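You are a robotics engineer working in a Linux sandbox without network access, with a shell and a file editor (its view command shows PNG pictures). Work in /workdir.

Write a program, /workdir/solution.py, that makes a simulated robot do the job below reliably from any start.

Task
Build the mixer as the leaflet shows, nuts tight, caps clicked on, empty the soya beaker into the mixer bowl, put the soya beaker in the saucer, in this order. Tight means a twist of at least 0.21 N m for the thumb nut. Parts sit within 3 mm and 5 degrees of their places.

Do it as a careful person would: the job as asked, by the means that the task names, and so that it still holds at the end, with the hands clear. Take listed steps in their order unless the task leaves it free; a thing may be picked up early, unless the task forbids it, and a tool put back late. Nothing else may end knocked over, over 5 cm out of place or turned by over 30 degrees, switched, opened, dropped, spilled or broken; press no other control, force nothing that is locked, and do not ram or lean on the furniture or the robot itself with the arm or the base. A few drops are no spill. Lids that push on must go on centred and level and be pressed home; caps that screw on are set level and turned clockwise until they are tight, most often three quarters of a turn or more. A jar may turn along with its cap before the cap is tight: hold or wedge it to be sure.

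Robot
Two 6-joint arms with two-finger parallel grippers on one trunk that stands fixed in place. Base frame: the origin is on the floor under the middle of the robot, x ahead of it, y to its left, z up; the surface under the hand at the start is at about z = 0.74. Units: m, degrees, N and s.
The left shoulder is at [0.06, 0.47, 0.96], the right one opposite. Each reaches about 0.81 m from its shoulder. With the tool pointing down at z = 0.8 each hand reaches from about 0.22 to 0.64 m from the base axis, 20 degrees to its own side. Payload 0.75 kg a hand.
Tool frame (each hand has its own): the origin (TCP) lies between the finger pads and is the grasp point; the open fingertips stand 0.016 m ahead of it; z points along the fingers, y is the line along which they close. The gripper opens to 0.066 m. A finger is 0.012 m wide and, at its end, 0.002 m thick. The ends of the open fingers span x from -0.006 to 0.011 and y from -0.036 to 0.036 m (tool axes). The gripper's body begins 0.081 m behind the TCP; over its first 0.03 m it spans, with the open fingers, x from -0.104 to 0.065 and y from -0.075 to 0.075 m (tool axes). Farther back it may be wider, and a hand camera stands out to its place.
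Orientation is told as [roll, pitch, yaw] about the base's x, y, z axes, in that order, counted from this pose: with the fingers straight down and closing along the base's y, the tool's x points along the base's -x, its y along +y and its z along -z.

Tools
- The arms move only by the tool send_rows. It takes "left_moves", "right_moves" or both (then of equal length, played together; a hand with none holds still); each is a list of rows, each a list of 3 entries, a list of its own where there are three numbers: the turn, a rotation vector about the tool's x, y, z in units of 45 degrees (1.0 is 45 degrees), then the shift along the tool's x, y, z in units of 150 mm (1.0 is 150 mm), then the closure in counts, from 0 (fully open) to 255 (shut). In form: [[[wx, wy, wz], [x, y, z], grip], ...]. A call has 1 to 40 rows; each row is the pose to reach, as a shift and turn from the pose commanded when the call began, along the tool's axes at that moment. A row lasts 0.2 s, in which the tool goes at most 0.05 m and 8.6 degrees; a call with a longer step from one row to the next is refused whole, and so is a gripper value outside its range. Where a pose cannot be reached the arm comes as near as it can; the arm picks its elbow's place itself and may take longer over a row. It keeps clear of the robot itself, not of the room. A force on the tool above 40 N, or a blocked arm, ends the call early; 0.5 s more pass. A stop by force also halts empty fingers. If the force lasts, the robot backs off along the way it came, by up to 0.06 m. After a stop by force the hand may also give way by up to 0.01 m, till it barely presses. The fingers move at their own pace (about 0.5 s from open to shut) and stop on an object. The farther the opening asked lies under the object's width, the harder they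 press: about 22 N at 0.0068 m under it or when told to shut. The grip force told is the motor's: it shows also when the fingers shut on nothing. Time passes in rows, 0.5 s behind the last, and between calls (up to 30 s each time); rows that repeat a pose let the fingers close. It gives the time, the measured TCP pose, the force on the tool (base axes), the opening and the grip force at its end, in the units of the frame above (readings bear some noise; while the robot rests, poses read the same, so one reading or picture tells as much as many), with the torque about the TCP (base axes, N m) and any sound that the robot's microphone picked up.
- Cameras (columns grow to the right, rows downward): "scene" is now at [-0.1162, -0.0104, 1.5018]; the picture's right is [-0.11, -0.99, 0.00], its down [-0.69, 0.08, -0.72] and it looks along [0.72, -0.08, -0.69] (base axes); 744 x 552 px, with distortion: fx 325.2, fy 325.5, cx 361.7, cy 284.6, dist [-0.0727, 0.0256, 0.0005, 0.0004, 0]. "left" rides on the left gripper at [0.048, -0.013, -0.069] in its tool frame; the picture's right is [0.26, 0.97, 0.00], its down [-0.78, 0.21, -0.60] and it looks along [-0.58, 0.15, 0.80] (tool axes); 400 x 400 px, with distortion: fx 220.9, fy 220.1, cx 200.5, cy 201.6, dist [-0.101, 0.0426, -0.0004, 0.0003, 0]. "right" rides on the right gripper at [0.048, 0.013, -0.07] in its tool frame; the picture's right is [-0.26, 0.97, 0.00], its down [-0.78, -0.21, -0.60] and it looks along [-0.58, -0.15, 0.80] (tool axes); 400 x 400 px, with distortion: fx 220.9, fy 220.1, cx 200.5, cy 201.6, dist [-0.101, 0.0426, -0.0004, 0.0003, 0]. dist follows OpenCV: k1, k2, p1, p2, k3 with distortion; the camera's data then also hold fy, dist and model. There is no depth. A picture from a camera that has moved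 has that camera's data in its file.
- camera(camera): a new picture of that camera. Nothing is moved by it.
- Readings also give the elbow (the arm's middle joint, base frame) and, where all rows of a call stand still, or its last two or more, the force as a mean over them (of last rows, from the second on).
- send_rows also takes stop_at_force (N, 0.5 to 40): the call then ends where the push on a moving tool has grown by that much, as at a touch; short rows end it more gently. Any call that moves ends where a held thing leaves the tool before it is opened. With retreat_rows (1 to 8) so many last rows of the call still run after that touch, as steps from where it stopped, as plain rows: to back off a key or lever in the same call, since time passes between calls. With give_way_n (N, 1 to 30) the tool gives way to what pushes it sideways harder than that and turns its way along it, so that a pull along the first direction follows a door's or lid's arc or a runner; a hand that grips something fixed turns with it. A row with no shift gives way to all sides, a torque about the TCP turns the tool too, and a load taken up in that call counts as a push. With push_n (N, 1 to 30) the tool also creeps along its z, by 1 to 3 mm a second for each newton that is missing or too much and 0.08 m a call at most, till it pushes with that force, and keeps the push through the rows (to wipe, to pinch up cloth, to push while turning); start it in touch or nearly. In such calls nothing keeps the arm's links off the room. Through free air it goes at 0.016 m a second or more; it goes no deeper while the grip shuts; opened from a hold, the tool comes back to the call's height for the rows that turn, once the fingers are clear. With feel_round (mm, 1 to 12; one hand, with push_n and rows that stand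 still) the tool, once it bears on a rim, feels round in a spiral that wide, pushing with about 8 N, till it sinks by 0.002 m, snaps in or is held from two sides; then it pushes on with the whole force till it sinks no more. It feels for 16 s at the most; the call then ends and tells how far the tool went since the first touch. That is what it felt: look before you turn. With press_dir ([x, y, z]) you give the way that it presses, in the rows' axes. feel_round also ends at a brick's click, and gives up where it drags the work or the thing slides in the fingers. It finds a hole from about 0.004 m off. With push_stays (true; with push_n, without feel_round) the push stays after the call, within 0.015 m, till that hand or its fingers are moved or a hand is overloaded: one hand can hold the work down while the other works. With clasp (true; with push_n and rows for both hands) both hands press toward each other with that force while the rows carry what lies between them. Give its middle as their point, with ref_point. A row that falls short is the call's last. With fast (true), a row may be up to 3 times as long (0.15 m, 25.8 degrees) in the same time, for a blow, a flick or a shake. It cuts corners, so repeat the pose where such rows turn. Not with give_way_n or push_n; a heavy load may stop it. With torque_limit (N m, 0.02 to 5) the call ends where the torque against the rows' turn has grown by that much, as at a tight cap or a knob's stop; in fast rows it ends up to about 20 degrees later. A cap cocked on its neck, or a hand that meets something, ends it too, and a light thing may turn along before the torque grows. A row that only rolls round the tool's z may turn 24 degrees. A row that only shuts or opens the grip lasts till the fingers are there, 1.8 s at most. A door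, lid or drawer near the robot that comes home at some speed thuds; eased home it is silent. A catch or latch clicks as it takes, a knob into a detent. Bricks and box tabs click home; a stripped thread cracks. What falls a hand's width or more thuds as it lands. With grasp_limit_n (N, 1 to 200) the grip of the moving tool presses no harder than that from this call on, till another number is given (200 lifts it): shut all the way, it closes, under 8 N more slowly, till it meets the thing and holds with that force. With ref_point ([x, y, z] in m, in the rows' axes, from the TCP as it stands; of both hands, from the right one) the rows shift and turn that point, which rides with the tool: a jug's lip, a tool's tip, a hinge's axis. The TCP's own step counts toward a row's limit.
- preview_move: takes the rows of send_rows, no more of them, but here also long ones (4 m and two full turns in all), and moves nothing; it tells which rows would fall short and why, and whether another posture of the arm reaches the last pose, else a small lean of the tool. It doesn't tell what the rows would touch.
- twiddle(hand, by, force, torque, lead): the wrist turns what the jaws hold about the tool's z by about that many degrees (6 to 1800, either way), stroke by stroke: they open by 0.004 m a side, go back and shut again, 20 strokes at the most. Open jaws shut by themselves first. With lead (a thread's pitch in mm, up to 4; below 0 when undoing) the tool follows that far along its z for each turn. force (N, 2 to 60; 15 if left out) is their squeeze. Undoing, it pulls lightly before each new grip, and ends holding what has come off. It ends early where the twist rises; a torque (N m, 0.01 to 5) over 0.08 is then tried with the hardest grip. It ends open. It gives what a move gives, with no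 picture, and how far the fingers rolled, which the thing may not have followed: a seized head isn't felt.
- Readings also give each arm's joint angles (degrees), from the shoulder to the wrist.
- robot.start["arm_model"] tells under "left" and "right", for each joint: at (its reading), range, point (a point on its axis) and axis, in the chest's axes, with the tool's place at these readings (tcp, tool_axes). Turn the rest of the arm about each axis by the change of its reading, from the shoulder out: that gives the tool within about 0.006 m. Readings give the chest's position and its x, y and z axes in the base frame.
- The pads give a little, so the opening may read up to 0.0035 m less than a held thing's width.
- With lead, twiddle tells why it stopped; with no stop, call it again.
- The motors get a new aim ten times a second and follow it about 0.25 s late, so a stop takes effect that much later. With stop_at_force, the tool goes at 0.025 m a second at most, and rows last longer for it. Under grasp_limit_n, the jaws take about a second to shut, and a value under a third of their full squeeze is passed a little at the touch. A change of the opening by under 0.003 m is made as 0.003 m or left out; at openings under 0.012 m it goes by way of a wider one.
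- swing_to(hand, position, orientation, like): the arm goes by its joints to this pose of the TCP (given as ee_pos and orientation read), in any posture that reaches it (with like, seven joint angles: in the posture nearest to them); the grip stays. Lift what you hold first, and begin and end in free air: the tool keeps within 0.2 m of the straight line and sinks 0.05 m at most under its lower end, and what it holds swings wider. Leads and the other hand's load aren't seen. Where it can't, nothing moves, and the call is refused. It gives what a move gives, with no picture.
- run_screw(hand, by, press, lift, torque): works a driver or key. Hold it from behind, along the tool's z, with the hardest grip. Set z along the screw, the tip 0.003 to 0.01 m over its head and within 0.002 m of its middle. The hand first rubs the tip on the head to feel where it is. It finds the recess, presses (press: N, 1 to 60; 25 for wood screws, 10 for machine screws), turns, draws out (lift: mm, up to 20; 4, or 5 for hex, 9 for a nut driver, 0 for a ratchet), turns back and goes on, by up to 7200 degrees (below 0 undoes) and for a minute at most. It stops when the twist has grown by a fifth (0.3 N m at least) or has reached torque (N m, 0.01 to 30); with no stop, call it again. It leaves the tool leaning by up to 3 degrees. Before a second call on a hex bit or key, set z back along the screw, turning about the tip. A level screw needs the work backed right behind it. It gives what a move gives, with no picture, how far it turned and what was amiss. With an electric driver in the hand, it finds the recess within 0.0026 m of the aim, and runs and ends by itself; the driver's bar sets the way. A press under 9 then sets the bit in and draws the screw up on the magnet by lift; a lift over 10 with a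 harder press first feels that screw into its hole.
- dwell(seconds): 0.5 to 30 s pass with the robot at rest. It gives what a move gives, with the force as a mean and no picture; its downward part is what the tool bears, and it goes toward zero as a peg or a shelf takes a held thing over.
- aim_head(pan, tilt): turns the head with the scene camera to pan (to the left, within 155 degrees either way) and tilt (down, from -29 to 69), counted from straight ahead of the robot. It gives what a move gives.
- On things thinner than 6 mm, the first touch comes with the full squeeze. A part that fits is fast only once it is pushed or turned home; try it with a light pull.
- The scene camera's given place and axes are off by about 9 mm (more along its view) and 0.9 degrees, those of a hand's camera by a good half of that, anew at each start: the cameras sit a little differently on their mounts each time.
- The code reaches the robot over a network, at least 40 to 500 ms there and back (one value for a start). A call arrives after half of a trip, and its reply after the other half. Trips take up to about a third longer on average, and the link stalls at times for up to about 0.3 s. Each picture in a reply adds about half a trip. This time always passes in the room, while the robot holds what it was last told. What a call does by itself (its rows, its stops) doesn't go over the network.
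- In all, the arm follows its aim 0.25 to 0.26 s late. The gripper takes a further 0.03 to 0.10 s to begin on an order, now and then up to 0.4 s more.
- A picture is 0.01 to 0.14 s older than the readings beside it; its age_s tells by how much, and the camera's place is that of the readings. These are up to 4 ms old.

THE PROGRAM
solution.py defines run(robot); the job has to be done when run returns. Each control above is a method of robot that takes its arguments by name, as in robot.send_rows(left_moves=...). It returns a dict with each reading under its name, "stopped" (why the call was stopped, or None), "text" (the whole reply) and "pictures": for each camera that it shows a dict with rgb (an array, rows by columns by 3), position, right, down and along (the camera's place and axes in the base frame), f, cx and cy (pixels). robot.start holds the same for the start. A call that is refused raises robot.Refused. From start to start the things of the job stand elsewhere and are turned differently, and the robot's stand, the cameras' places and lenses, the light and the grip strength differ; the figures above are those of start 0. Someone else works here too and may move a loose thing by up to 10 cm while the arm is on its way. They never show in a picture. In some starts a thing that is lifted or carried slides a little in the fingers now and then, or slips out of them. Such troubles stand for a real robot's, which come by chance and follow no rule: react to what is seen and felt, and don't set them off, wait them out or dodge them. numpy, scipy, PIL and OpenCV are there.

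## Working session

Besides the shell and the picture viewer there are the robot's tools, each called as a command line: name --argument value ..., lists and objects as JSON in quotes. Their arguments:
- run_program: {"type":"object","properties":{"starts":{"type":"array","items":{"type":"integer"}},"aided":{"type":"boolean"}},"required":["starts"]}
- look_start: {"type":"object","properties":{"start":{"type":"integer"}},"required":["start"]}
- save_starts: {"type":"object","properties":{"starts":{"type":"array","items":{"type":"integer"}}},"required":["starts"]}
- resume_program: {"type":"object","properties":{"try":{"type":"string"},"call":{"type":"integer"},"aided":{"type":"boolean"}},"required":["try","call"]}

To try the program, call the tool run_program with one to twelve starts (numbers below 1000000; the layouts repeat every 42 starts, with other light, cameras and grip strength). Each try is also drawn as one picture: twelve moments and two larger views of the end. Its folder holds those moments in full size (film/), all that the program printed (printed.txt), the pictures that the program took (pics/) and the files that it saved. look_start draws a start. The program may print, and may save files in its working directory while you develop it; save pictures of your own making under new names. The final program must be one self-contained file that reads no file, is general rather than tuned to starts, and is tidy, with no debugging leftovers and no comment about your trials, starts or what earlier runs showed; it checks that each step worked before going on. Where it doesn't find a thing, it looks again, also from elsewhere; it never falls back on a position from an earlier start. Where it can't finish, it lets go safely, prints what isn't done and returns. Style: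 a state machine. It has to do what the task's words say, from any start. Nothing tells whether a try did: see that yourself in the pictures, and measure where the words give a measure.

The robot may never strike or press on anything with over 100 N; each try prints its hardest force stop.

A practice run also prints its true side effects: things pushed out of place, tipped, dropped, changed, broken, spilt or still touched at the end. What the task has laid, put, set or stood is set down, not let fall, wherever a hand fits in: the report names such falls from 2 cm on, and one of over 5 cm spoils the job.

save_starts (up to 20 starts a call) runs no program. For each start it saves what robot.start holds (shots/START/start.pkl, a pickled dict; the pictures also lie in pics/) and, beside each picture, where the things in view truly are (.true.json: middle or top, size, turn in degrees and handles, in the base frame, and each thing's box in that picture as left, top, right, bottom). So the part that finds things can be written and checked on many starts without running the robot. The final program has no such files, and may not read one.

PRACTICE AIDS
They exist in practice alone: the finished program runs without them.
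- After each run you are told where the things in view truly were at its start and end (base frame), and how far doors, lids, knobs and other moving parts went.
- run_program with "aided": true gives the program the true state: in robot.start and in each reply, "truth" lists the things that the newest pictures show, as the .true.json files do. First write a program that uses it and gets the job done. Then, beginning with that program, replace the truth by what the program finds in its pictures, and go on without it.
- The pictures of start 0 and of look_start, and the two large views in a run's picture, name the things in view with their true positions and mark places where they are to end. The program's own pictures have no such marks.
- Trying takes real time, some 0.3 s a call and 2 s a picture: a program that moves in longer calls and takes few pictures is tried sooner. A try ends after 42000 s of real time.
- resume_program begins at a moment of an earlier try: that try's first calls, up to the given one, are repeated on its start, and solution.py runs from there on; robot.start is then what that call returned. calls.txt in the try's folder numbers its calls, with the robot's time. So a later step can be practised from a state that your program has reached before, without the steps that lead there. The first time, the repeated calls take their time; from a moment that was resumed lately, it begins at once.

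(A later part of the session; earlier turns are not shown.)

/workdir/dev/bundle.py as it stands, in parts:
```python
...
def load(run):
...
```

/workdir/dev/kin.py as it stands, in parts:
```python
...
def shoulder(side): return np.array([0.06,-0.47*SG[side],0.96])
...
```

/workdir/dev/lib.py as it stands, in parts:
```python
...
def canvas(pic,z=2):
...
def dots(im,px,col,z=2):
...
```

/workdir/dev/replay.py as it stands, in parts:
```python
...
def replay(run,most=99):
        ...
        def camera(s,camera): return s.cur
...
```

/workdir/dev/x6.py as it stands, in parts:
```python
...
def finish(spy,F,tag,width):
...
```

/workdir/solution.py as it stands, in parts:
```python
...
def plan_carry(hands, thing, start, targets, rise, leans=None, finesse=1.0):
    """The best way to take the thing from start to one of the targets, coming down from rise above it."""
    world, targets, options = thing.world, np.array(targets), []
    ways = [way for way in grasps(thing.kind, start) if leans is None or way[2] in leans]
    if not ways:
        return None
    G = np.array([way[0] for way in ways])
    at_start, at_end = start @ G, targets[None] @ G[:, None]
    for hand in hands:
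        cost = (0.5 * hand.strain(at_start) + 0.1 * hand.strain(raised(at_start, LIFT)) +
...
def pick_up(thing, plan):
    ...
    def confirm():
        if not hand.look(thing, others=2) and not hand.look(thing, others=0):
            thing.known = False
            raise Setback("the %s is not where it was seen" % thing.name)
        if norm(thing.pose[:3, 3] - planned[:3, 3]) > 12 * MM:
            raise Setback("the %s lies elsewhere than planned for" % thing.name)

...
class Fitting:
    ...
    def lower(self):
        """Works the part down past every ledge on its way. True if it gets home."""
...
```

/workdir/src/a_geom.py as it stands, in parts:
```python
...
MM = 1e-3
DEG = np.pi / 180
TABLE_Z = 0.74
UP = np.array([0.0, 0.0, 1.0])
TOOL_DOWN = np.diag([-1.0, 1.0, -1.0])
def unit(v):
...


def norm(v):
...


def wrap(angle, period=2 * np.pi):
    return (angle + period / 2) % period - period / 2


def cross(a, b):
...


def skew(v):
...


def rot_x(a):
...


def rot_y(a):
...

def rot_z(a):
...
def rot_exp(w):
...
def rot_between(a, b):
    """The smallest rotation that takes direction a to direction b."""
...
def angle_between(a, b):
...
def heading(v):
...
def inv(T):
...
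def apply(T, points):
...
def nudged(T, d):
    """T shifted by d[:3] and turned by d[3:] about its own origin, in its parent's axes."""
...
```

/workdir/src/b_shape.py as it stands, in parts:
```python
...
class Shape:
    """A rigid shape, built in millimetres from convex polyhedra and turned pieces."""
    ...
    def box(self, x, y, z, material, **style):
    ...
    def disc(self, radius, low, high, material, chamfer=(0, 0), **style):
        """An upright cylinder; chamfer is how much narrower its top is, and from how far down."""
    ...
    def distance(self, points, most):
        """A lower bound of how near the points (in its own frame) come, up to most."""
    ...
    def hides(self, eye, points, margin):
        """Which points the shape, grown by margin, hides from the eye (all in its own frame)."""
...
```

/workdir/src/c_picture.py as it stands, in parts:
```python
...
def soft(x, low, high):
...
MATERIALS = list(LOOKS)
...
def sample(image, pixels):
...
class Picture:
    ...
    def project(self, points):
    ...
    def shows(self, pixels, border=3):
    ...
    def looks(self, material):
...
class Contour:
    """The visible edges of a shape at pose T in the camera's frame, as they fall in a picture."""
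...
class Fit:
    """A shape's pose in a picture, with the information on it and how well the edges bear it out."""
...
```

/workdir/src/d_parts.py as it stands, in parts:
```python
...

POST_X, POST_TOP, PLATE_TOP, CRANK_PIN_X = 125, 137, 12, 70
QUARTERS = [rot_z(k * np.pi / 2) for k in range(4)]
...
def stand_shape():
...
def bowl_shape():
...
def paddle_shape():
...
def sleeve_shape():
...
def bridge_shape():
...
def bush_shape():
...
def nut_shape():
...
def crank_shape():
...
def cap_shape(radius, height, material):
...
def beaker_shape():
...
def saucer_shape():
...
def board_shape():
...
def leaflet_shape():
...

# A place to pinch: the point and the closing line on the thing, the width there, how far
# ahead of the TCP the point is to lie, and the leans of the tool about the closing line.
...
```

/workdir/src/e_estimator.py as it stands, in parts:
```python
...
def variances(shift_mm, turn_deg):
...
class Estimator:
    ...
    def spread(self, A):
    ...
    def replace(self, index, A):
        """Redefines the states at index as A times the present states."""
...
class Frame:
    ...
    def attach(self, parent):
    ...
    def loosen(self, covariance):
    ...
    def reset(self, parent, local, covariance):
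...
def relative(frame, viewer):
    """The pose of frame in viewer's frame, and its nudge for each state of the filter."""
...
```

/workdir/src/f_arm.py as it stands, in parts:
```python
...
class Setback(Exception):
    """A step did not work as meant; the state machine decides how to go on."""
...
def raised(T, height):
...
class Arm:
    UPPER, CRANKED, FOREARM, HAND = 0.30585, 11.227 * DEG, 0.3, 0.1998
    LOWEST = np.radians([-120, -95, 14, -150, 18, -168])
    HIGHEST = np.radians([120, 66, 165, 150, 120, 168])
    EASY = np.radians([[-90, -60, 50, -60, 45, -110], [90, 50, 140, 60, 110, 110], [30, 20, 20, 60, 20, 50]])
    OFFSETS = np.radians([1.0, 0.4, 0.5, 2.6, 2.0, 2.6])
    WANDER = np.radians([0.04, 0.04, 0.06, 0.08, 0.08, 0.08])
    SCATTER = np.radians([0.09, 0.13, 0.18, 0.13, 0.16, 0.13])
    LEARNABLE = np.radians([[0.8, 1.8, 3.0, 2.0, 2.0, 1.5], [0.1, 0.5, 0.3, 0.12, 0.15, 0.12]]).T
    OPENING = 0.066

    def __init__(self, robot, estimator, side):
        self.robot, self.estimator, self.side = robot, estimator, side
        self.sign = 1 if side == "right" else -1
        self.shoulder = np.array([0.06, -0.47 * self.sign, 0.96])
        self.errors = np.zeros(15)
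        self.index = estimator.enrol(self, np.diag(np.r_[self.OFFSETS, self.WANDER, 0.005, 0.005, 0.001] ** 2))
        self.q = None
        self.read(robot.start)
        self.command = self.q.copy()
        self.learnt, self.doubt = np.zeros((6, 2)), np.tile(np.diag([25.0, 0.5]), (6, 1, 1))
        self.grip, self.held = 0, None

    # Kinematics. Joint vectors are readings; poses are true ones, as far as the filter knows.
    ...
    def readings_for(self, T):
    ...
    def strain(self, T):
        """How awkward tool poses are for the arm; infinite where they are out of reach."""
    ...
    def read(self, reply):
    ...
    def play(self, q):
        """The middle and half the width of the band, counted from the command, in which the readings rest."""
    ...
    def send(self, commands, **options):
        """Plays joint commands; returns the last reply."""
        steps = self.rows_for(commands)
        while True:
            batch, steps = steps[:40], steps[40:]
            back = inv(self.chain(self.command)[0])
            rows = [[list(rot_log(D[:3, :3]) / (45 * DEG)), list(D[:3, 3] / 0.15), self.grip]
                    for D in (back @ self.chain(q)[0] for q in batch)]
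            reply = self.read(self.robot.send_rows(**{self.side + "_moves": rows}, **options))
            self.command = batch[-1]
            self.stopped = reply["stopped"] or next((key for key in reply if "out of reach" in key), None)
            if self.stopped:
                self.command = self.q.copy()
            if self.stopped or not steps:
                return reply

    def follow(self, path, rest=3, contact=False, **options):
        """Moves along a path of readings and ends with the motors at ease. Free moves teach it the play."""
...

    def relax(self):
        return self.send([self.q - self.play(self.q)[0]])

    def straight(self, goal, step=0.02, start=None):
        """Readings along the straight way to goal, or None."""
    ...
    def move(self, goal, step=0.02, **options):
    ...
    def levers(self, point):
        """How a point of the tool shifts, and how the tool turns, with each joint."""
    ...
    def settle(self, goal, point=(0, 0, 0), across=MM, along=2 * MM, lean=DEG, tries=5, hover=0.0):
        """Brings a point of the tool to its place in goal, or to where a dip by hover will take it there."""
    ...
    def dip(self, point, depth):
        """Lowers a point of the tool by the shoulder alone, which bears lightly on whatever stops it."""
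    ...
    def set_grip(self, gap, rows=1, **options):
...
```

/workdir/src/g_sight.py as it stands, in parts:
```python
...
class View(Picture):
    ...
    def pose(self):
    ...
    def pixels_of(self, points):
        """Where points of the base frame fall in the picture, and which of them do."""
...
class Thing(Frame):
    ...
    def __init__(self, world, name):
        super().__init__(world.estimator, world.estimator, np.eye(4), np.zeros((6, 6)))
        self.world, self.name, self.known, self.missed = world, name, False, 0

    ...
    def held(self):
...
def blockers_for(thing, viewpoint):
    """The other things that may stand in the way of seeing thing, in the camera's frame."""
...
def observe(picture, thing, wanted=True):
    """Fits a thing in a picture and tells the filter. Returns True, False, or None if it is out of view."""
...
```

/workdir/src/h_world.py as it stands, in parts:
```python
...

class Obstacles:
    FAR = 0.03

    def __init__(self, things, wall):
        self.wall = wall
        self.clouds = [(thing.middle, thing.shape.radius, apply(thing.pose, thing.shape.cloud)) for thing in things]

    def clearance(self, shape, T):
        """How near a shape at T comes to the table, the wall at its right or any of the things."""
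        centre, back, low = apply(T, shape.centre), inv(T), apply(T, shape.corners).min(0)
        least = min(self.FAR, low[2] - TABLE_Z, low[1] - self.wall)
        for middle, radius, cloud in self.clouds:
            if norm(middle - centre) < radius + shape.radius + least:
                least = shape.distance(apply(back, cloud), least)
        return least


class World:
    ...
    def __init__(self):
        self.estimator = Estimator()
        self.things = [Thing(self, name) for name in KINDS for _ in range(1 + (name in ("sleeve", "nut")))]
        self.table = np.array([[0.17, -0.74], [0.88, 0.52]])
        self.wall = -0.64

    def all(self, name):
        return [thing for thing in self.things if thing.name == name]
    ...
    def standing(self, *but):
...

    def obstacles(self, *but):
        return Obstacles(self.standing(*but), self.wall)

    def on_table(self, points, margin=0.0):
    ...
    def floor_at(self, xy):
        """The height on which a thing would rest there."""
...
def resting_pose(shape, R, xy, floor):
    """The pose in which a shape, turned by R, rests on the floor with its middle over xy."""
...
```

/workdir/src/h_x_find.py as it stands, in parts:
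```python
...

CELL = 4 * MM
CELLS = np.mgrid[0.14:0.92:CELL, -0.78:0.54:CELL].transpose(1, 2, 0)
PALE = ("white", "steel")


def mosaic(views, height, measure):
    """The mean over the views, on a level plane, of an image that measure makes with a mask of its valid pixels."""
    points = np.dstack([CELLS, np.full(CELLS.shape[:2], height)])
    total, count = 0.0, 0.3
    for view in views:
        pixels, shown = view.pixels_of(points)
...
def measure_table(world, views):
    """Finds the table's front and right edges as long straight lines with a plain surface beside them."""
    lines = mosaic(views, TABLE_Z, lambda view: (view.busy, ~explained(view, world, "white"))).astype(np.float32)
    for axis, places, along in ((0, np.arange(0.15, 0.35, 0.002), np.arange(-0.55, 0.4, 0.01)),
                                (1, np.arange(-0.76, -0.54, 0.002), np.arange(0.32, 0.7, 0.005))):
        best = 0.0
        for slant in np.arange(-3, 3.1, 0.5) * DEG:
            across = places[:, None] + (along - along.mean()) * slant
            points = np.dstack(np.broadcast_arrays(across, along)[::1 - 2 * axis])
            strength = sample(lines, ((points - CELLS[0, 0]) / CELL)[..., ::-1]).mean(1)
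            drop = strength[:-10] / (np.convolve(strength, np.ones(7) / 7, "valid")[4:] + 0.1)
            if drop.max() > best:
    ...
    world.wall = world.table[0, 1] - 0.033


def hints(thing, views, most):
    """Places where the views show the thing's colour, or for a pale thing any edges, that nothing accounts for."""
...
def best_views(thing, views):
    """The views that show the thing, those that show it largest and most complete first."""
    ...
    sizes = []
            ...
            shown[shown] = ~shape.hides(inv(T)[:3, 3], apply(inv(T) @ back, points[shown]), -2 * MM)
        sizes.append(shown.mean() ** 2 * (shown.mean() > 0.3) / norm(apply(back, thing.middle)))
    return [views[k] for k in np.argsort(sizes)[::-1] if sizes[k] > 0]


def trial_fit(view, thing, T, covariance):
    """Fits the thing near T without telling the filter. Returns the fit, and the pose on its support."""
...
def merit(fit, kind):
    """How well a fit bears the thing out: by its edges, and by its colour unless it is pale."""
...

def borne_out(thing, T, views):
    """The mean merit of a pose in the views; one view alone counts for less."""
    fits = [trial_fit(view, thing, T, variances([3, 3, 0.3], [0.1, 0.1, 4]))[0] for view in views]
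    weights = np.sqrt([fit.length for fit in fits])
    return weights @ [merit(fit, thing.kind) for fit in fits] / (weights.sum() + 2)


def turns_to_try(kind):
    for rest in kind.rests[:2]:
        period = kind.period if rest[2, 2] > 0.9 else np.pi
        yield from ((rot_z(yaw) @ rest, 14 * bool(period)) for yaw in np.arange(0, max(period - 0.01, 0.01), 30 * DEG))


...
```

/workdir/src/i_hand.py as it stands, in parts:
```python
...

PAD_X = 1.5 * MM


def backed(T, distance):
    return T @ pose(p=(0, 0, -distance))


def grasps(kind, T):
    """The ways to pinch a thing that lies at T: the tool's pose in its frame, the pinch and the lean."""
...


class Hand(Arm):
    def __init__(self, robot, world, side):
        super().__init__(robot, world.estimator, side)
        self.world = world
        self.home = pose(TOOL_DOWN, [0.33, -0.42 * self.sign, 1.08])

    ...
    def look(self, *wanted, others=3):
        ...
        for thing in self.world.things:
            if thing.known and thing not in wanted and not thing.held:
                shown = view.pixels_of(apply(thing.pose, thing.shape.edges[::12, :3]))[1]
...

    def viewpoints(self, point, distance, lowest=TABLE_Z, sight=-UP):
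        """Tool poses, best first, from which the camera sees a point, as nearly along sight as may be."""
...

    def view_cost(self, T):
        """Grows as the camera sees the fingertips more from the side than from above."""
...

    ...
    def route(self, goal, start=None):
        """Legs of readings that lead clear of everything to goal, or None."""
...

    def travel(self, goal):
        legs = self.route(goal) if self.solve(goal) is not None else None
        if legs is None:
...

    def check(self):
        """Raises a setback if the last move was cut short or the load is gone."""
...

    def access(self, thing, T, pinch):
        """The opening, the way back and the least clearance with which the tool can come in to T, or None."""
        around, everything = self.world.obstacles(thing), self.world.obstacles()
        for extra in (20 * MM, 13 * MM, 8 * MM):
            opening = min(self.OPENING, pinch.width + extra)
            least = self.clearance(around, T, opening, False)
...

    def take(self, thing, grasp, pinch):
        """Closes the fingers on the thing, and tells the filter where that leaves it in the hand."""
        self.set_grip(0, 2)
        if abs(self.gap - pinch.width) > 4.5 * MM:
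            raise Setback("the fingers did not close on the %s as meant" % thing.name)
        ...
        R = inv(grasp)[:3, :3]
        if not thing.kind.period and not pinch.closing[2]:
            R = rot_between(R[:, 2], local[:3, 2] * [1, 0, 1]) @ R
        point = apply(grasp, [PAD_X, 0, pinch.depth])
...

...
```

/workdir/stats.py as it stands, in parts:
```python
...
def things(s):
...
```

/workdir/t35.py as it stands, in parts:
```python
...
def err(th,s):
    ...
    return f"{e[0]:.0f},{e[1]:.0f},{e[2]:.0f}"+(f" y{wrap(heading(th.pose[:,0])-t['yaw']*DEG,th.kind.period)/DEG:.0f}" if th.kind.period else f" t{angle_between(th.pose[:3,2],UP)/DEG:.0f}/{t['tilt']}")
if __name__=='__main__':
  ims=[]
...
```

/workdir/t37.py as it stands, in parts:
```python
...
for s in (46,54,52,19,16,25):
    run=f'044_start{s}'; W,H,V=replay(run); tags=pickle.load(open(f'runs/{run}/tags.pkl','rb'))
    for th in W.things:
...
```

View /workdir/v/a.png

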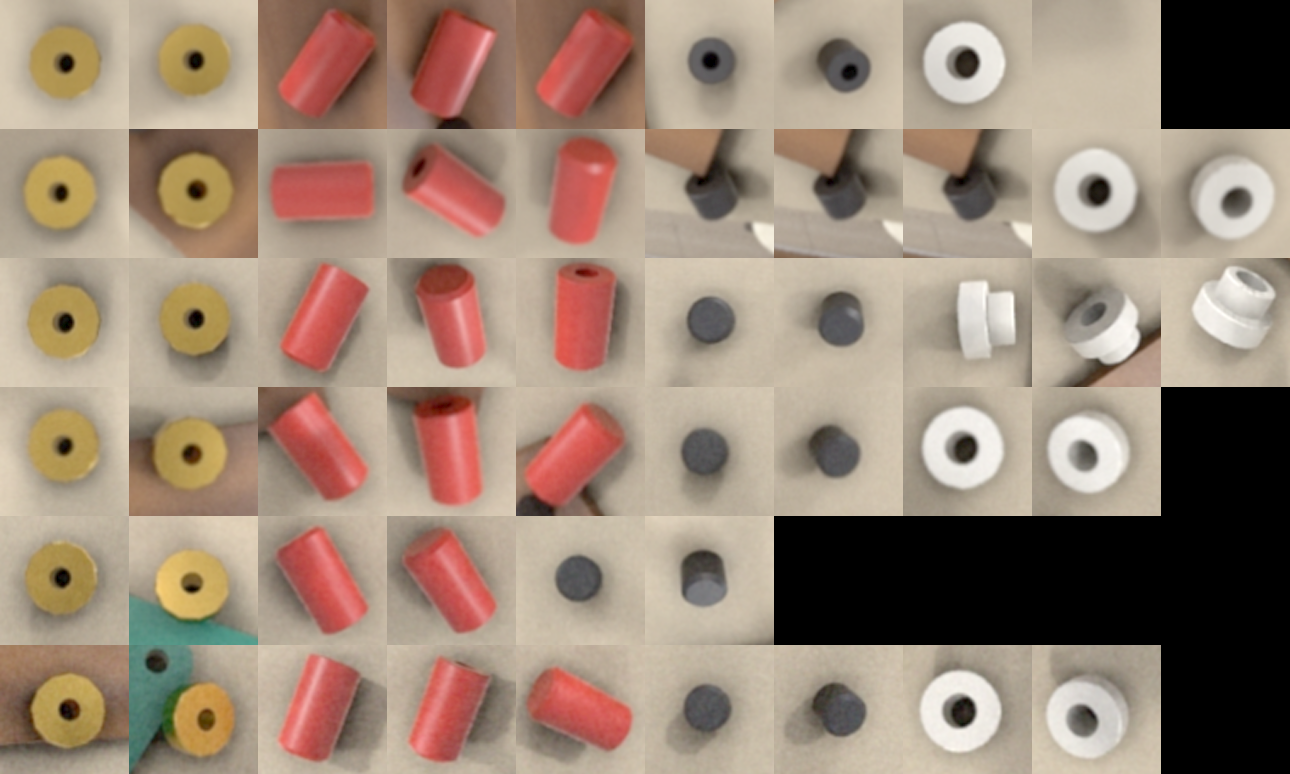

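```bash
cd /workdir
python - <<'E'
p='/workdir/src/d_parts.py'; s=open(p).read()
a=s.index('# A place to pinch')
s=s[:a]+'''# A place to pinch: the point and the closing line on the thing, the width there, how far ahead of the
# TCP the point is to lie, the leans of the tool about the closing line, and whether it will do only for
# shifting the thing about the table.
Pinch = namedtuple("Pinch", "point closing width depth leans rough", defaults=[False])
ALL_ROUND = range(0, 360, 15)
ANY_LEAN = (0, -15, 15, -30, 30, -38, 38, -45, 45, -53, 53)
ACROSS = (90, 270)


def pinches(point, width, depth, headings=ALL_ROUND, leans=ANY_LEAN, rough=False):
    return [Pinch(np.array(point) * MM, rot_z(h * DEG)[:, 0], width * MM, depth * MM, leans, rough) for h in headings]


def end_pinches(length, depth):
    """By the two ends, for a short thing that lies on its side."""
    return [Pinch(UP * length / 2 * MM, UP * side, length * MM, depth * MM, ANY_LEAN, True) for side in (1, -1)]


def rim_pinches():
    """One finger inside the bowl's slanting wall and one outside."""
    return [Pinch(R @ [83 * MM, 0, 57 * MM], R @ unit([18.5, 0, -5]) * side, 2 * MM, 6 * MM, (0, -20, 20, -35, 35))
            for R in (rot_z(h * DEG) for h in ALL_ROUND) for side in (1, -1)]


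class Kind:
    """period: the turn about its z after which it looks the same (0 if it is round)."""

    def __init__(self, shape, material, period, pinches=(), topples=False):
        self.shape, self.material, self.period = shape, material, period * DEG
        self.pinches, self.topples = pinches, topples

    def alike(self, T):
        """The poses in which it looks the same as at T."""
        return [T @ pose(rot_z(a)) for a in np.arange(0, 2 * np.pi - 0.01, self.period or 15 * DEG)]


KINDS = {
    "stand": Kind(stand_shape(), "green", 180),
    "board": Kind(board_shape(), "wood", 180),
    "saucer": Kind(saucer_shape(), "blue", 90),
    "beaker": Kind(beaker_shape(), "orange", 0, pinches((0, 0, 68), 54.5, 4, leans=ANY_LEAN + (-62, 62))),
    "bridge": Kind(bridge_shape(), "green", 180,
                   pinches((0, 0, 5), 42, 13, ACROSS + (75, 105, 255, 285, 62, 118, 242, 298), (0, -12, 12, -24, 24)) +
                   [pinch for y in (-15, 15) for pinch in pinches((0, y, 5), 11.6, 13, ACROSS, ANY_LEAN[:5], True)]),
    "leaflet": Kind(leaflet_shape(), "white", 360),
    "bowl": Kind(bowl_shape(), "steel", 0, rim_pinches()),
    "sleeve": Kind(sleeve_shape(), "black", 0, pinches((0, 0, 78), 19.6, 2) + pinches((0, 0, 62), 19.6, 2) +
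                   pinches((0, 0, 62), 19.6, 11, ACROSS), True),
    "nut": Kind(nut_shape(), "brass", 0, pinches((0, 0, 7), 27.5, 12, leans=ANY_LEAN[:3]) +
                pinches((0, 0, 9), 27.5, 12, leans=ANY_LEAN[3:]) + end_pinches(14, 10), True),
    "crank cap": Kind(cap_shape(10.6, 38, "red"), "red", 0, pinches((0, 0, 24), 21.2, 10) + end_pinches(38, 11), True),
    "shaft cap": Kind(cap_shape(9, 16, "black"), "black", 0, pinches((0, 0, 9), 18, 11) + end_pinches(16, 11), True),
    "paddle": Kind(paddle_shape(), "white", 90, pinches((0, 0, 96), 12, 2)),
    "crank": Kind(crank_shape(), "steel", 360,
                  pinches((0, 0, 7), 24, 12, ACROSS) + pinches((24, 0, 7), 15.6, 12, ACROSS) +
                  pinches((0, 0, 7), 24, 12, (0, 180), (), True) + pinches((CRANK_PIN_X, 0, 23), 7.4, 9, rough=True)),
    "bush": Kind(bush_shape(), "white", 0, pinches((0, 0, 15.5), 30, 12) + end_pinches(20, 10), True),
}
PEG = Shape().disc(4.5, 0, 20, "wood").finish()
MIXER = (Shape().box((-145, 145), (-75, 75), (0, 13), "green").disc(88, 13, 87, "steel")
         .box((-139, 139), (-15, 15), (13, 137), "green").box((-82, 82), (-15, 15), (137, 180), "steel").finish())
'''
s=s.replace('''pinches((0, 0, 7), 24, 12, (0, 180), (), True) + ''','')
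open(p,'w').write(s)

p='/workdir/src/h_world.py'; s=open(p).read()
s=s.replace('''    def __init__(self, things, wall):
        self.wall = wall
        self.clouds = [(thing.middle, thing.shape.radius, apply(thing.pose, thing.shape.cloud)) for thing in things]
''','''    def __init__(self, bodies, wall):
        self.wall = wall
        self.clouds = [(apply(T, shape.centre), shape.radius, apply(T, shape.cloud)) for shape, T in bodies]
''').replace('''        self.wall = -0.64
''','''        self.wall = -0.64
        self.pegs, self.reserved = [], []
''').replace('''    def obstacles(self, *but):
        return Obstacles(self.standing(*but), self.wall)
''','''    def obstacles(self, *but, foresee=False):
        """With foresee, also the room that is kept for the mixer."""
        bodies = [(thing.shape, thing.pose) for thing in self.standing(*but)]
        return Obstacles(bodies + self.pegs + self.reserved * foresee, self.wall)

    def room_map(self, *but):
        """For each cell of the table, how far it is to the nearest thing or edge."""
        free = self.on_table(CELLS).astype(np.uint8)
        for _, _, cloud in self.obstacles(*but, foresee=True).clouds:
            outline = cv2.convexHull(np.round((cloud[:, 1::-1] - CELLS[0, 0, ::-1]) / CELL).astype(np.int32))
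            cv2.fillConvexPoly(free, outline, 0)
        return cv2.distanceTransform(free, cv2.DIST_L2, 5) * CELL
''').replace('''class Obstacles:''','''CELL = 4 * MM
CELLS = np.mgrid[0.14:0.92:CELL, -0.78:0.54:CELL].transpose(1, 2, 0)


def read_map(image, points):
    """The values of a map over CELLS at a table of points."""
    return sample(image.astype(np.float32), ((points[..., :2] - CELLS[0, 0]) / CELL)[..., ::-1])


class Obstacles:''',1).replace("np.array([[0.17, -0.74], [0.88, 0.52]])","np.array([[0.17, -0.74], [0.9, 0.47]])")
open(p,'w').write(s)

p='/workdir/src/h_x_find.py'; s=open(p).read()
s=s.replace('''CELL = 4 * MM
CELLS = np.mgrid[0.14:0.92:CELL, -0.78:0.54:CELL].transpose(1, 2, 0)
''','').replace('''"white"))).astype(np.float32)''','''"white")))''').replace("sample(lines, ((points - CELLS[0, 0]) / CELL)[..., ::-1])","read_map(lines, points)")
a=s.index('def turns_to_try')
s=s[:a]+'''def turns_to_try(thing):
    """The ways it may rest, each with the doubt in its heading."""
    kind = thing.kind
    headings = (-15, 0, 15) if thing.name == "leaflet" else range(0, round(kind.period / DEG) or 1, 30)
    turns = [(rot_z(yaw * DEG), 14 if kind.period else 0.05) for yaw in headings]
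    return turns + [(rot_z(yaw * DEG) @ ON_ITS_SIDE, 14) for yaw in range(0, 180, 30) if kind.topples]


def at_rest(thing, R, xy):
    return resting_pose(thing.shape, R, xy, thing.world.floor_at(xy))


def find(thing, views, enough=0.55):
    """Looks for a thing all over the views, and tells the filter where it is. True if it is found."""
    kind, shape, estimator = thing.kind, thing.shape, thing.estimator
    last, reach = thing.pose, 3 + 0.2 * shape.radius / MM
    thing.known, best = False, (0.0, None)
    for xy in hints(thing, views, 6):
        thing.reset(estimator, at_rest(thing, np.eye(3), xy), np.zeros((6, 6)))
        showing, tried = best_views(thing, views)[:4], []
        for view, (R, yaw) in itertools.product(showing[:2], turns_to_try(thing)):
            fit, T = trial_fit(view, thing, at_rest(thing, R, xy), variances([reach, reach, 0.2], [0.05, 0.05, yaw]))
            tried.append((merit(fit, kind), at_rest(thing, T[:3, :3], apply(T, shape.centre)[:2])))
        for _, T in sorted(tried, key=first, reverse=True)[:3]:
            best = max(best, (borne_out(thing, T, showing), T), key=first)
        if best[0] > (0.62 if shape.radius > 0.1 else 0.72):
            break
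    thing.merit, thing.examined = best[0], False
    thing.reset(estimator, best[1] if best[0] > enough else last, variances([reach / 2, reach / 2, 0.2], [0.05, 0.05, 5]))
    thing.known = best[0] > enough and any([observe(view, thing) for view in best_views(thing, views)])
    return thing.known


def hole_evidence(view, thing, T):
    """Above zero if the end of a cap that faces the camera is dark or plain in the middle as it should be at T."""
    ring = np.array([rot_z(a * DEG)[:, 0] for a in range(0, 360, 30)])
    toward = unit(apply(inv(T), [0, 0, 0]) - thing.shape.centre)[2]
    end = UP * thing.shape.corners[:, 2].max() * (toward > 0)
    pixels = view.project(apply(T, np.array([end + ring * 1.2 * MM, end + ring * 5.8 * MM])))
    inner, outer = np.median(sample(view.level, pixels).sum(2), axis=1)
    dark = 2 * soft(inner / outer, 0.9, 0.65) - 1
    return soft(abs(toward), 0.25, 0.45) * view.shows(pixels).all() * dark * -np.sign(toward)


def make_out(thing, views):
    """Decides from close views which way up a thing is and whether it leans. False if it isn't there."""
    kind, shape, start, middle = thing.kind, thing.shape, thing.pose, thing.middle
    leans = [np.eye(3)] + [rot_exp(rot_z(a * DEG)[:, 0] * 25 * DEG) for a in range(0, 360, 60)]
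    tried = []
    for lean, flip in itertools.product(leans, (np.eye(3), UPSIDE_DOWN)):
        R, score = lean @ start[:3, :3] @ flip, 0.0
        T = pose(R, middle - R @ shape.centre)
        for view, doubt in zip(views * 2, (12, 6, 3, 3)):
            fit, T = trial_fit(view, thing, T, variances([doubt / 4, doubt / 4, 1.5], doubt))
            if doubt == 3:
                score += (merit(fit, kind) + 0.3 * ("cap" in thing.name) * hole_evidence(view, thing, fit.pose)) / 2
        tried.append((score - 0.04 * soft(leaning(T), 5 * DEG, 12 * DEG), T))
    score, T = max(tried, key=first)
    if thing.name in ("nut", "sleeve") and T[2, 2] < 0:
        T = T @ pose(UPSIDE_DOWN, 2 * shape.centre)
    doubt = variances([2, 2, 1.5], 3)
    if leaning(T) < 7 * DEG:
        level = T[:3, 2] * ([0, 0, 1] if abs(T[2, 2]) > 0.5 else [1, 1, 0])
        T = at_rest(thing, rot_between(T[:3, 2], level) @ T[:3, :3], apply(T, shape.centre)[:2])
        doubt = variances([2, 2, 0.2], [0.05, 0.05, 4])
    thing.reset(thing.estimator, T, doubt)
    thing.merit = score
    thing.known = thing.examined = score > 0.55 and any([observe(view, thing) for view in views])
    return thing.known


def leaning(T):
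    """How far a round thing is from standing on an end or lying on its side."""
    return abs(wrap(angle_between(T[:3, 2], UP), np.pi / 2))
'''
s=s.replace('''PALE = ("white", "steel")''','''PALE = ("white", "steel")
ON_ITS_SIDE, UPSIDE_DOWN = rot_y(np.pi / 2), rot_y(np.pi)''')
open(p,'w').write(s)
p='/workdir/src/a_geom.py'; s=open(p).read()
s=s.replace('''def wrap(''','''def first(entry):
    return entry[0]


def wrap(''')
open(p,'w').write(s)
p='/workdir/src/g_sight.py'; s=open(p).read()
s=s.replace("self.world, self.name, self.known, self.missed = world, name, False, 0","self.world, self.name = world, name\n        self.known, self.examined, self.missed = False, False, 0")
open(p,'w').write(s)
E
cat > t38.py <<'E'
exec(open('/workdir/t35.py').read().split("if __name__")[0])
rows=[]
for s in (46,54,52,19,16,25):
    run=f'044_start{s}'; W,H,V=replay(run); tags=pickle.load(open(f'runs/{run}/tags.pkl','rb')); out=[]
    for th in W.things:
        if th.name=='bowl': measure_table(W,V[:10])
        if not find(th,V[:10]) or th.merit<.68: out.append(f'[{th.name} {th.merit:.2f} {th.known}]')
    row=[]
    for k in sorted(set(tags)):
        th=W.things[k]; vs=[v for v,t in zip(V[10:],tags) if t==k]; vs=vs[:2] if len(vs)>1 else vs+best_views(th,V[:10])[:1]
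        t=time.time(); ok=make_out(th,vs); out.append(f'{th.name} {th.merit:.2f} {err(th,s%42)} {time.time()-t:.0f}s')
        for v in vs:
            px=v.pixels_of(th.middle)[0]; im=canvas(v,2); dots(im,Contour(v,th.shape,inv(v.pose)@th.pose).pixels[::2],(255,0,0))
            a=v.pixels_of(th.pose[:3,3])[0]; cv2.circle(im,(int(a[0]*2),int(a[1]*2)),3,(0,255,0),-1)
            row.append(cv2.getRectSubPix(im,(130,130),tuple(map(float,px*2))))
    print(s,' | '.join(out)); rows.append(np.hstack(row+[row[0]*0]*(10-len(row))))
cv2.imwrite('v/a.png',np.vstack(rows))
E
python t38.py
```

```text
46 nut 1.00 -3,-6,-0 t0/0 1s | nut 1.00 -3,-4,-0 t0/0 1s | crank cap 0.94 -4,-4,-0 t90/90 1s | shaft cap 1.30 -3,-5,-0 t180/180 1s | bush 0.50 -7,-6,0 t0/0 1s
54 [stand 0.64 True] | nut 0.99 -7,-2,-0 t0/0 1s | nut 0.95 -9,-5,1 t8/0 1s | crank cap 1.10 -11,-6,-0 t90/90 1s | shaft cap 1.15 -8,-3,-0 t90/90 1s | bush 0.99 -9,-4,-0 t0/0 1s
52 nut 1.00 2,-3,-0 t0/0 1s | nut 1.00 1,-3,-0 t0/0 1s | crank cap 1.15 -1,-4,-1 t90/90 1s | shaft cap 1.29 -0,-3,-0 t0/0 1s | bush 0.95 0,-4,1 t90/90 1s
19 [stand 0.65 True] | nut 0.99 -5,-2,-0 t0/0 1s | nut 0.97 -6,-0,-0 t0/0 1s | crank cap 1.08 -6,-1,1 t105/104 1s | shaft cap 1.30 -6,-2,0 t0/0 1s | bush 0.99 -5,-2,-0 t0/0 1s
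16 [leaflet 0.73 False] | [bowl 0.44 False] | [crank 0.60 True] | [bush 0.66 True] | nut 0.99 7,4,0 t0/0 1s | nut 0.96 1,1,-4 t13/20 1s | crank cap 1.10 8,4,-0 t90/90 1s | shaft cap 1.30 6,5,-0 t0/0 1s
25 [leaflet 0.66 True] | nut 1.00 -1,1,0 t0/0 1s | nut 0.94 0,2,-0 t22/25 1s | crank cap 1.01 -1,3,-0 t90/90 1s | shaft cap 1.29 -1,0,0 t0/0 1s | bush 1.00 1,2,0 t0/0 1s
```

View /workdir/v/a.png

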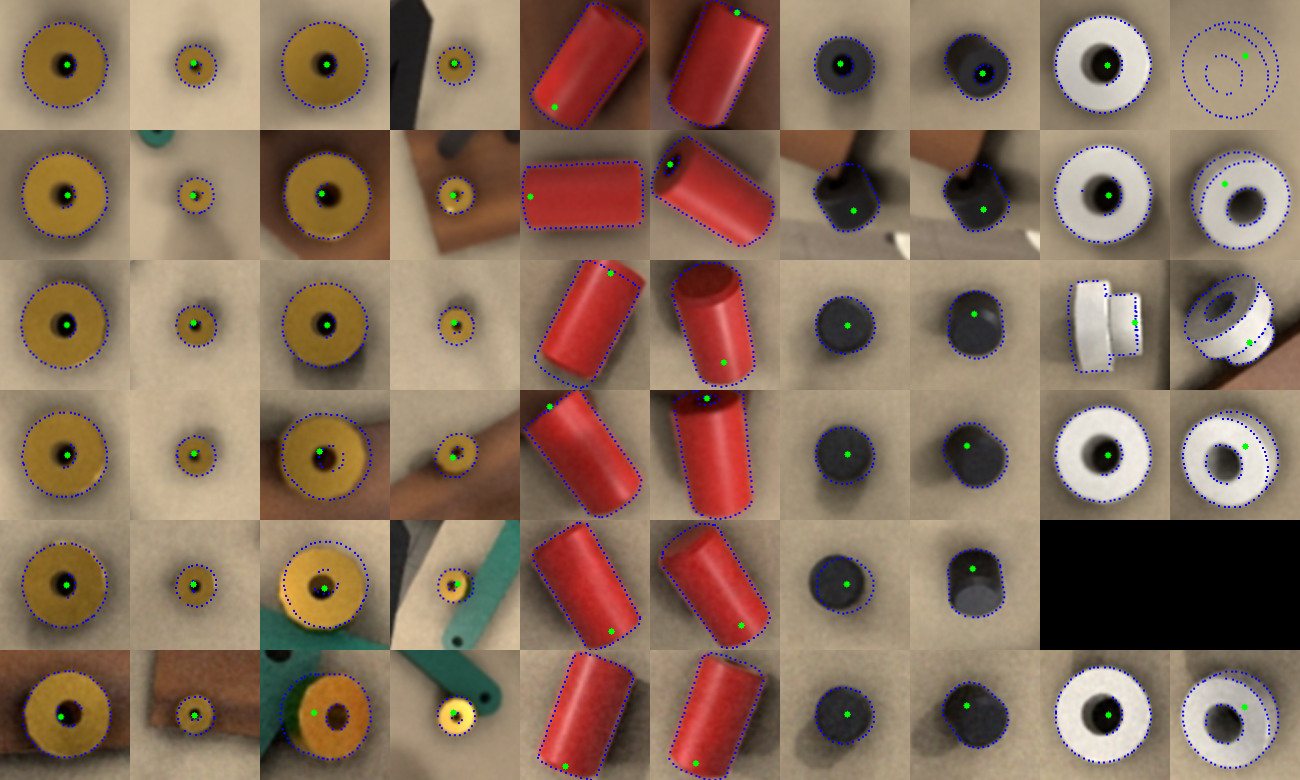

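```bash
cd /workdir && cat > t39.py <<'E'
exec(open('/workdir/t35.py').read().split("if __name__")[0])
W,H,V=replay(sys.argv[1],10)
for th in W.things[:6]: find(th,V)
th=W['leaflet']; print(th.merit,th.pose[:3,3],heading(th.pose[:,0])/DEG); ims=[]
for v in V:
    T,A=relative(th,v); f=Fit(v,th.shape,T,W.estimator.spread(A),blockers_for(th,v.pose)); print(round(f.support,2),round(f.length),round(f.surprise,1),v in best_views(th,V),end=' | ')
    im=canvas(v,1); dots(im,Contour(v,th.shape,T).pixels,(255,0,255),1); ims.append(cv2.resize(im,None,fx=.65,fy=.65,interpolation=cv2.INTER_AREA))
cv2.imwrite('v/a.png',np.vstack([np.hstack(ims[:5]),np.hstack(ims[5:])]))
E
python t39.py 044_start16
```

```text
0.734756768220052 [0.835 0.037 0.74 ] -1.2752167043067657
0.75 119 0.8 False | 1.0 132 0.1 False | 0.77 294 1.7 False | 0.69 87 0.1 False | 0.0 0 0.0 False | 0.58 143 0.2 False | 1.0 179 0.0 False | 0.83 217 0.3 False | 0.0 0 0.0 False | 0.0 0 0.0 False | 
```

View /workdir/v/a.png

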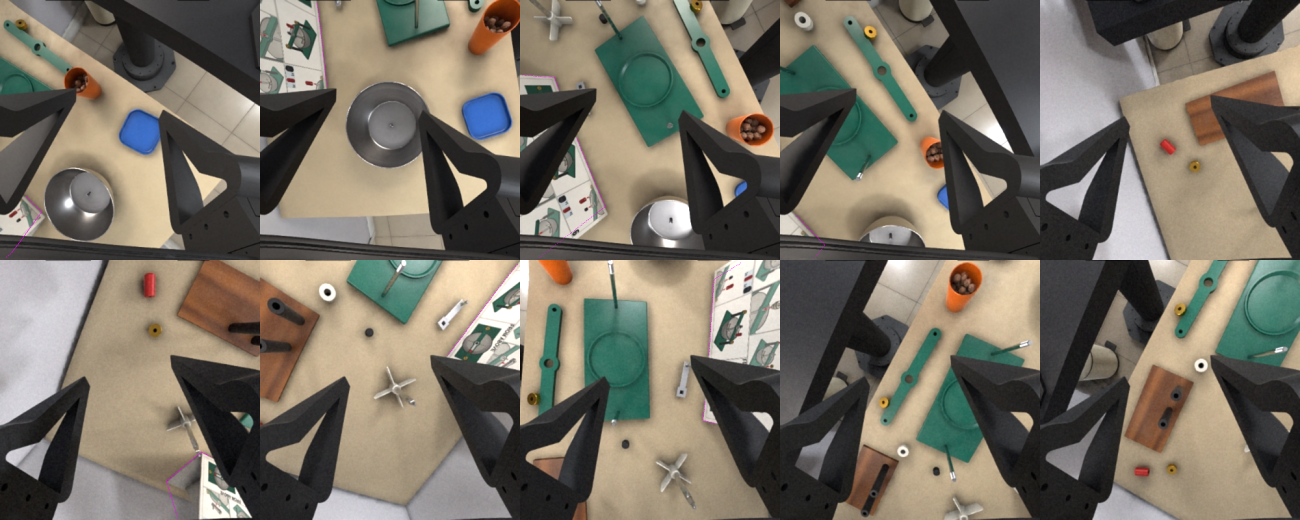

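```bash
cd /workdir && python - <<'E'
p='/workdir/src/h_x_find.py'; s=open(p).read()
s=s.replace("(shown.mean() > 0.3)","(shown.mean() > 0.1)")
a=s.index('def borne_out'); b=s.index('def turns_to_try')
s=s[:a]+'''def borne_out(thing, T, views):
    """The mean merit of a pose in the views, where a single view counts for less, and the pose made better."""
    total, weight, reach = 0.0, 2.0, 3 + 0.02 * thing.shape.radius / MM
    for view in views:
        fit, fitted = trial_fit(view, thing, T, variances([reach, reach, 0.2], [0.05, 0.05, 4]))
        total, weight = total + merit(fit, thing.kind) * np.sqrt(fit.length), weight + np.sqrt(fit.length)
        T = fitted if fit.support > 0.6 else T
    return total / weight, T


'''+s[b:]
s=s.replace("best = max(best, (borne_out(thing, T, showing), T), key=first)","best = max(best, borne_out(thing, T, showing), key=first)")
s=s.replace('''    thing.known = best[0] > enough and any([observe(view, thing) for view in best_views(thing, views)])
''','''    if best[0] > enough:
        thing.known = thing.name == "leaflet" or any([observe(view, thing) for view in best_views(thing, views)])
''')
open(p,'w').write(s)

p='/workdir/src/f_arm.py'; s=open(p).read()
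s=s.replace('''    OPENING = 0.066
''','''    STIFFNESS = np.array([130, 180, 180, 35, 35, 7.4])
    OPENING = 0.066
''')
s=s.replace('''    def relax(self):
        return self.send([self.q - self.play(self.q)[0]])
''','''    def ramp(self, command, rows, rest):
        return self.send([self.command + (command - self.command) * min(1, (k + 1) / rows) for k in range(rows + rest)])

    def relax(self, rows=1):
        """Takes the load off the motors where the arm stands."""
        return self.ramp(self.q - self.play(self.q)[0], rows, rows > 1)

    def bear(self, q, force, point):
        """Commands the posture q, and so far beyond it that a point of the tool pushes with the force."""
        torques = force @ self.levers(point)[:3]
        sag, half = self.play(q)
        return self.ramp(q - sag + np.clip(torques, -1, 1) * half + torques / self.STIFFNESS, 2, 2)
''')
s=s.replace('''            self.stopped = reply["stopped"] or''','''            self.heard += reply["text"].lower()
            self.stopped = reply["stopped"] or''').replace("        self.grip, self.held = 0, None\n","        self.grip, self.held, self.stopped, self.heard = 0, None, None, \"\"\n")
open(p,'w').write(s)

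p='/workdir/src/i_hand.py'; s=open(p).read()
a=s.index('def grasps('); b=s.index('class Hand(')
s=s[:a]+'''# A way to take a thing: the tool's pose in the thing's frame as it is held, and as the fingers come in.
Grasp = namedtuple("Grasp", "held entry pinch lean")


def grasps(kind, T, rough=False):
    """The ways to pinch a thing that lies at T. Rough ones may also come in tipped to a side."""
    upright, back = T[:3, :3], inv(T)
    if not kind.period and abs(T[2, 2]) < 0.99:
        upright = upright @ rot_z(heading(T[2, :2]))
    for pinch in kind.pinches:
        y, point = upright @ pinch.closing, T[:3, 3] + upright @ pinch.point
        if pinch.rough <= rough and abs(y[2] - (pinch.closing[2] if abs(pinch.closing[2]) < 0.5 else 0)) < 0.12:
            down, pads = unit(y * y[2] - UP), pose(p=[-PAD_X, 0, -pinch.depth])
            for lean, tip in itertools.product(pinch.leans, (0, -11, 11) if pinch.rough else (0,)):
                z = down * np.cos(lean * DEG) + cross(y, down) * np.sin(lean * DEG)
                at = back @ pose(np.column_stack([cross(y, z), y, z]), point)
                yield Grasp(at @ pads, at @ pose(rot_x(tip * DEG)) @ pads, pinch, np.hypot(lean, 4 * tip))


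'''+s[b:]
s=s.replace('''if thing.known and thing not in wanted and not thing.held:''','''if thing.known and thing not in wanted and not thing.held and thing.name != "leaflet":''')
a=s.index('    def viewpoints('); b=s.index('    def view_cost')
s=s[:a]+'''    def viewpoints(self, point, distance, sight=-UP, high=False):
        """Tool poses with their costs, best first, from which the camera sees a point, as nearly along sight
        as may be. High ones keep away from wherever a thing might stand."""
        ray = self.camera.local[:3, :3] @ unit([0, -0.15, 1])
        spot = self.camera.local[:3, 3] + ray * distance
        poses = np.array([pose(R, point - R @ spot) for R in VIEWING_TURNS])
        costs = self.strain(poses) + (np.arccos(np.minimum(poses[:, :3, :3] @ ray @ sight, 1)) / (30 * DEG)) ** 2
        costs += 0.1 * np.abs(self.readings_for(poses) - self.q).sum(1)
        if high:
            costs[(poses[:, 2, 3] < TABLE_Z + 0.19) | (poses[:, 0, 3] > 0.56)] = np.inf
        obstacles = self.world.obstacles()
        screens = [(thing.shape, inv(thing.pose)) for thing in self.world.standing()
                   if thing.shape.distance(apply(inv(thing.pose), [point]), 1.0) > 0]
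        for k in np.argsort(costs)[:np.isfinite(costs).sum()]:
            eye = apply(poses[k], self.camera.local[:3, 3])
            hidden = not high and any(shape.hides(apply(back, eye), apply(back, [point + unit(eye - point) * 0.015]),
                                                  4 * MM)[0] for shape, back in screens)
            if not hidden and self.clearance(obstacles, poses[k], self.OPENING) > 0.024:
                yield costs[k], poses[k]

    def peer(self, point, distance, sight=-UP, high=False, wanted=()):
        """Goes where the camera sees the point, and looks. Returns the view."""
        for _, T in itertools.islice(self.viewpoints(point, distance, sight, high), 15):
            if self.route(T):
                self.travel(T)
                if self.grip:
                    self.set_grip(self.OPENING)
                self.look(*wanted)
                return self.view
        raise Setback("the %s hand finds no place to look from" % self.side)

'''+s[b:]
s=s.replace('''PAD_X = 1.5 * MM
''','''PAD_X = 1.5 * MM
TIP = np.array([4, 0, 16]) * MM
VIEWING_TURNS = [rot_z(yaw * DEG) @ rot_y(lean * DEG) @ rot_x(tip * DEG) @ TOOL_DOWN
                 for yaw in range(0, 360, 15) for lean in range(-45, 61, 15) for tip in (0, -20, 20)]
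''')
s=s.replace('''        self.world = world
        self.home =''','''        self.world, self.parked = world, True
        self.home =''')
s=s.replace('''    def travel(self, goal):
        legs =''','''    def park(self):
        if not self.parked:
            self.travel(self.home)
            self.parked = True

    def travel(self, goal):
        """Goes clear of everything to goal. The other hand makes way first."""
        self.other.park()
        self.parked = False
        legs =''')
s=s.replace('''    def access(self, thing, T, pinch):
        """The opening, the way back and the least clearance with which the tool can come in to T, or None."""
        around, everything = self.world.obstacles(thing), self.world.obstacles()
        for extra in (20 * MM, 13 * MM, 8 * MM):
''','''    def access(self, T, pinch, around, everything):
        """The opening, the way back and the least clearance with which the tool can come in to T, or None."""
        for extra in (20 * MM, 13 * MM, 8 * MM)[2 * (pinch.width == HUB_WALL * MM):]:
''')
s=s.replace('''    def take(self, thing, grasp, pinch):
        """Closes the fingers on the thing, and tells the filter where that leaves it in the hand."""
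        self.set_grip(0, 2)
''','''    def take(self, thing, grasp, pinch):
        """Closes the fingers on the thing, and tells the filter where that leaves it in the hand."""
        self.set_grip(0, 2)
''')
s=s.replace('''        if not thing.kind.period and not pinch.closing[2]:
            R = rot_between(R[:, 2], local[:3, 2] * [1, 0, 1]) @ R''','''        if not thing.kind.period and not pinch.closing[2]:
            R = rot_between(R[:, 2], local[:3, 2] * [1, 0, 1]) @ R''')
open(p,'w').write(s)
p='/workdir/src/d_parts.py'; s=open(p).read()
s=s.replace("POST_X, POST_TOP, PLATE_TOP, CRANK_PIN_X = 125, 137, 12, 70","POST_X, POST_TOP, PLATE_TOP, CRANK_PIN_X, HUB_WALL = 125, 137, 12, 70, 11.6").replace("pinches((0, y, 5), 11.6, 13","pinches((0, y, 5), HUB_WALL, 13")
open(p,'w').write(s)
E
cat > src/j_carry.py <<'E'
# ---------------------------------------------------------------------------
# Carrying: choosing a grasp that suits both ends of the way, picking up, setting down
# ---------------------------------------------------------------------------

Plan = namedtuple("Plan", "cost hand grasp opening back target")
LIFT = 0.035
HOVER = 4 * MM
HOPELESS = 25.0


def carrying_costs(hand, ways, start, targets, rise, finesse):
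    """How awkward it is for the arm to go with each grasp (rows) from start to each target (columns)."""
    at_start = start @ np.array([way.entry for way in ways])
    cost = (0.5 * hand.strain(at_start) + 0.1 * hand.strain(raised(at_start, LIFT)) + 0.3 * hand.view_cost(at_start) +
            [0.3 * (way.lean / 45) ** 2 + 0.5 * way.pinch.rough for way in ways])
    costs, some = np.full((len(ways), len(targets)), np.inf), np.isfinite(cost)
    at_end = targets[None] @ np.array([way.held for way in ways])[some, None]
    roll = hand.readings_for(at_end)[..., 5] - hand.readings_for(at_start[some])[:, None, 5]
    costs[some] = cost[some, None] + 0.05 * np.abs(roll) + finesse * (
        0.5 * hand.strain(at_end) + 0.5 * hand.strain(raised(at_end, rise)) + hand.view_cost(at_end) +
        2 * (1 + at_end[..., 2, 2]))
    return costs


def exit_room(hand, around, T, pinch, rise):
    """How near the hand comes to other things as it comes down to T, opens and draws back."""
    opening = min(pinch.width + 8 * MM, hand.OPENING)
    poses = [raised(T, height) for height in (0, rise / 2, rise)] + [backed(T, 0.025)]
    return min(hand.clearance(around, P, opening, False) for P in poses)


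def plan_carry(hands, thing, start, targets, rise, extra=0.0, rough=False, foresee=False):
    """The best way to take the thing from start to one of the targets, coming down from rise above it."""
    world, targets, ways = thing.world, np.array(targets), list(grasps(thing.kind, start, rough))
    if not ways:
        return None
    costs = np.array([carrying_costs(hand, ways, start, targets, rise, 0.4 if rough else 1) + extra for hand in hands])
    around, near_start = world.obstacles(thing), world.obstacles(thing, foresee=foresee)
    everything = world.obstacles(thing, foresee=foresee)
    everything.add(thing.shape, start)
    entries, exits, best = {}, {}, None
    for h, i, j in zip(*np.unravel_index(np.argsort(costs, None)[:np.isfinite(costs).sum()], costs.shape)):
        hand, way, cost = hands[h], ways[i], costs[h, i, j]
        if best and cost > best.cost or len(exits) > 500:
            break
        if (h, i) not in entries:
            entries[h, i] = hand.access(start @ way.entry, way.pinch, near_start, everything)
        if entries[h, i]:
            end = targets[j] @ way.held
            key = h, way.pinch.width, np.round(end, 2).tobytes()
            if key not in exits:
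                exits[key] = exit_room(hand, around, end, way.pinch, rise)
            opening, back, least = entries[h, i]
            cost += 0.3 * (soft(least, 6 * MM, 0) + soft(exits[key], 6 * MM, 0) + soft(opening - way.pinch.width, 0.02, 0))
            if exits[key] > 0.3 * MM and (not best or cost < best.cost):
                best = Plan(cost, hand, way, opening, back, targets[j])
    return best


def free_spots(thing, R, room_map, shoulder, most):
    """Poses, with their costs, in which the thing may be put aside, turned by R."""
    shape, xy = thing.shape, CELLS[::3, ::3].reshape(-1, 2)
    footprint = (shape.cloud[::max(1, len(shape.cloud) // 60)] - shape.centre) @ R[:2].T
    room = read_map(room_map, xy[:, None] + footprint).min(1)
    reach = np.linalg.norm(xy - shoulder[:2], axis=1)
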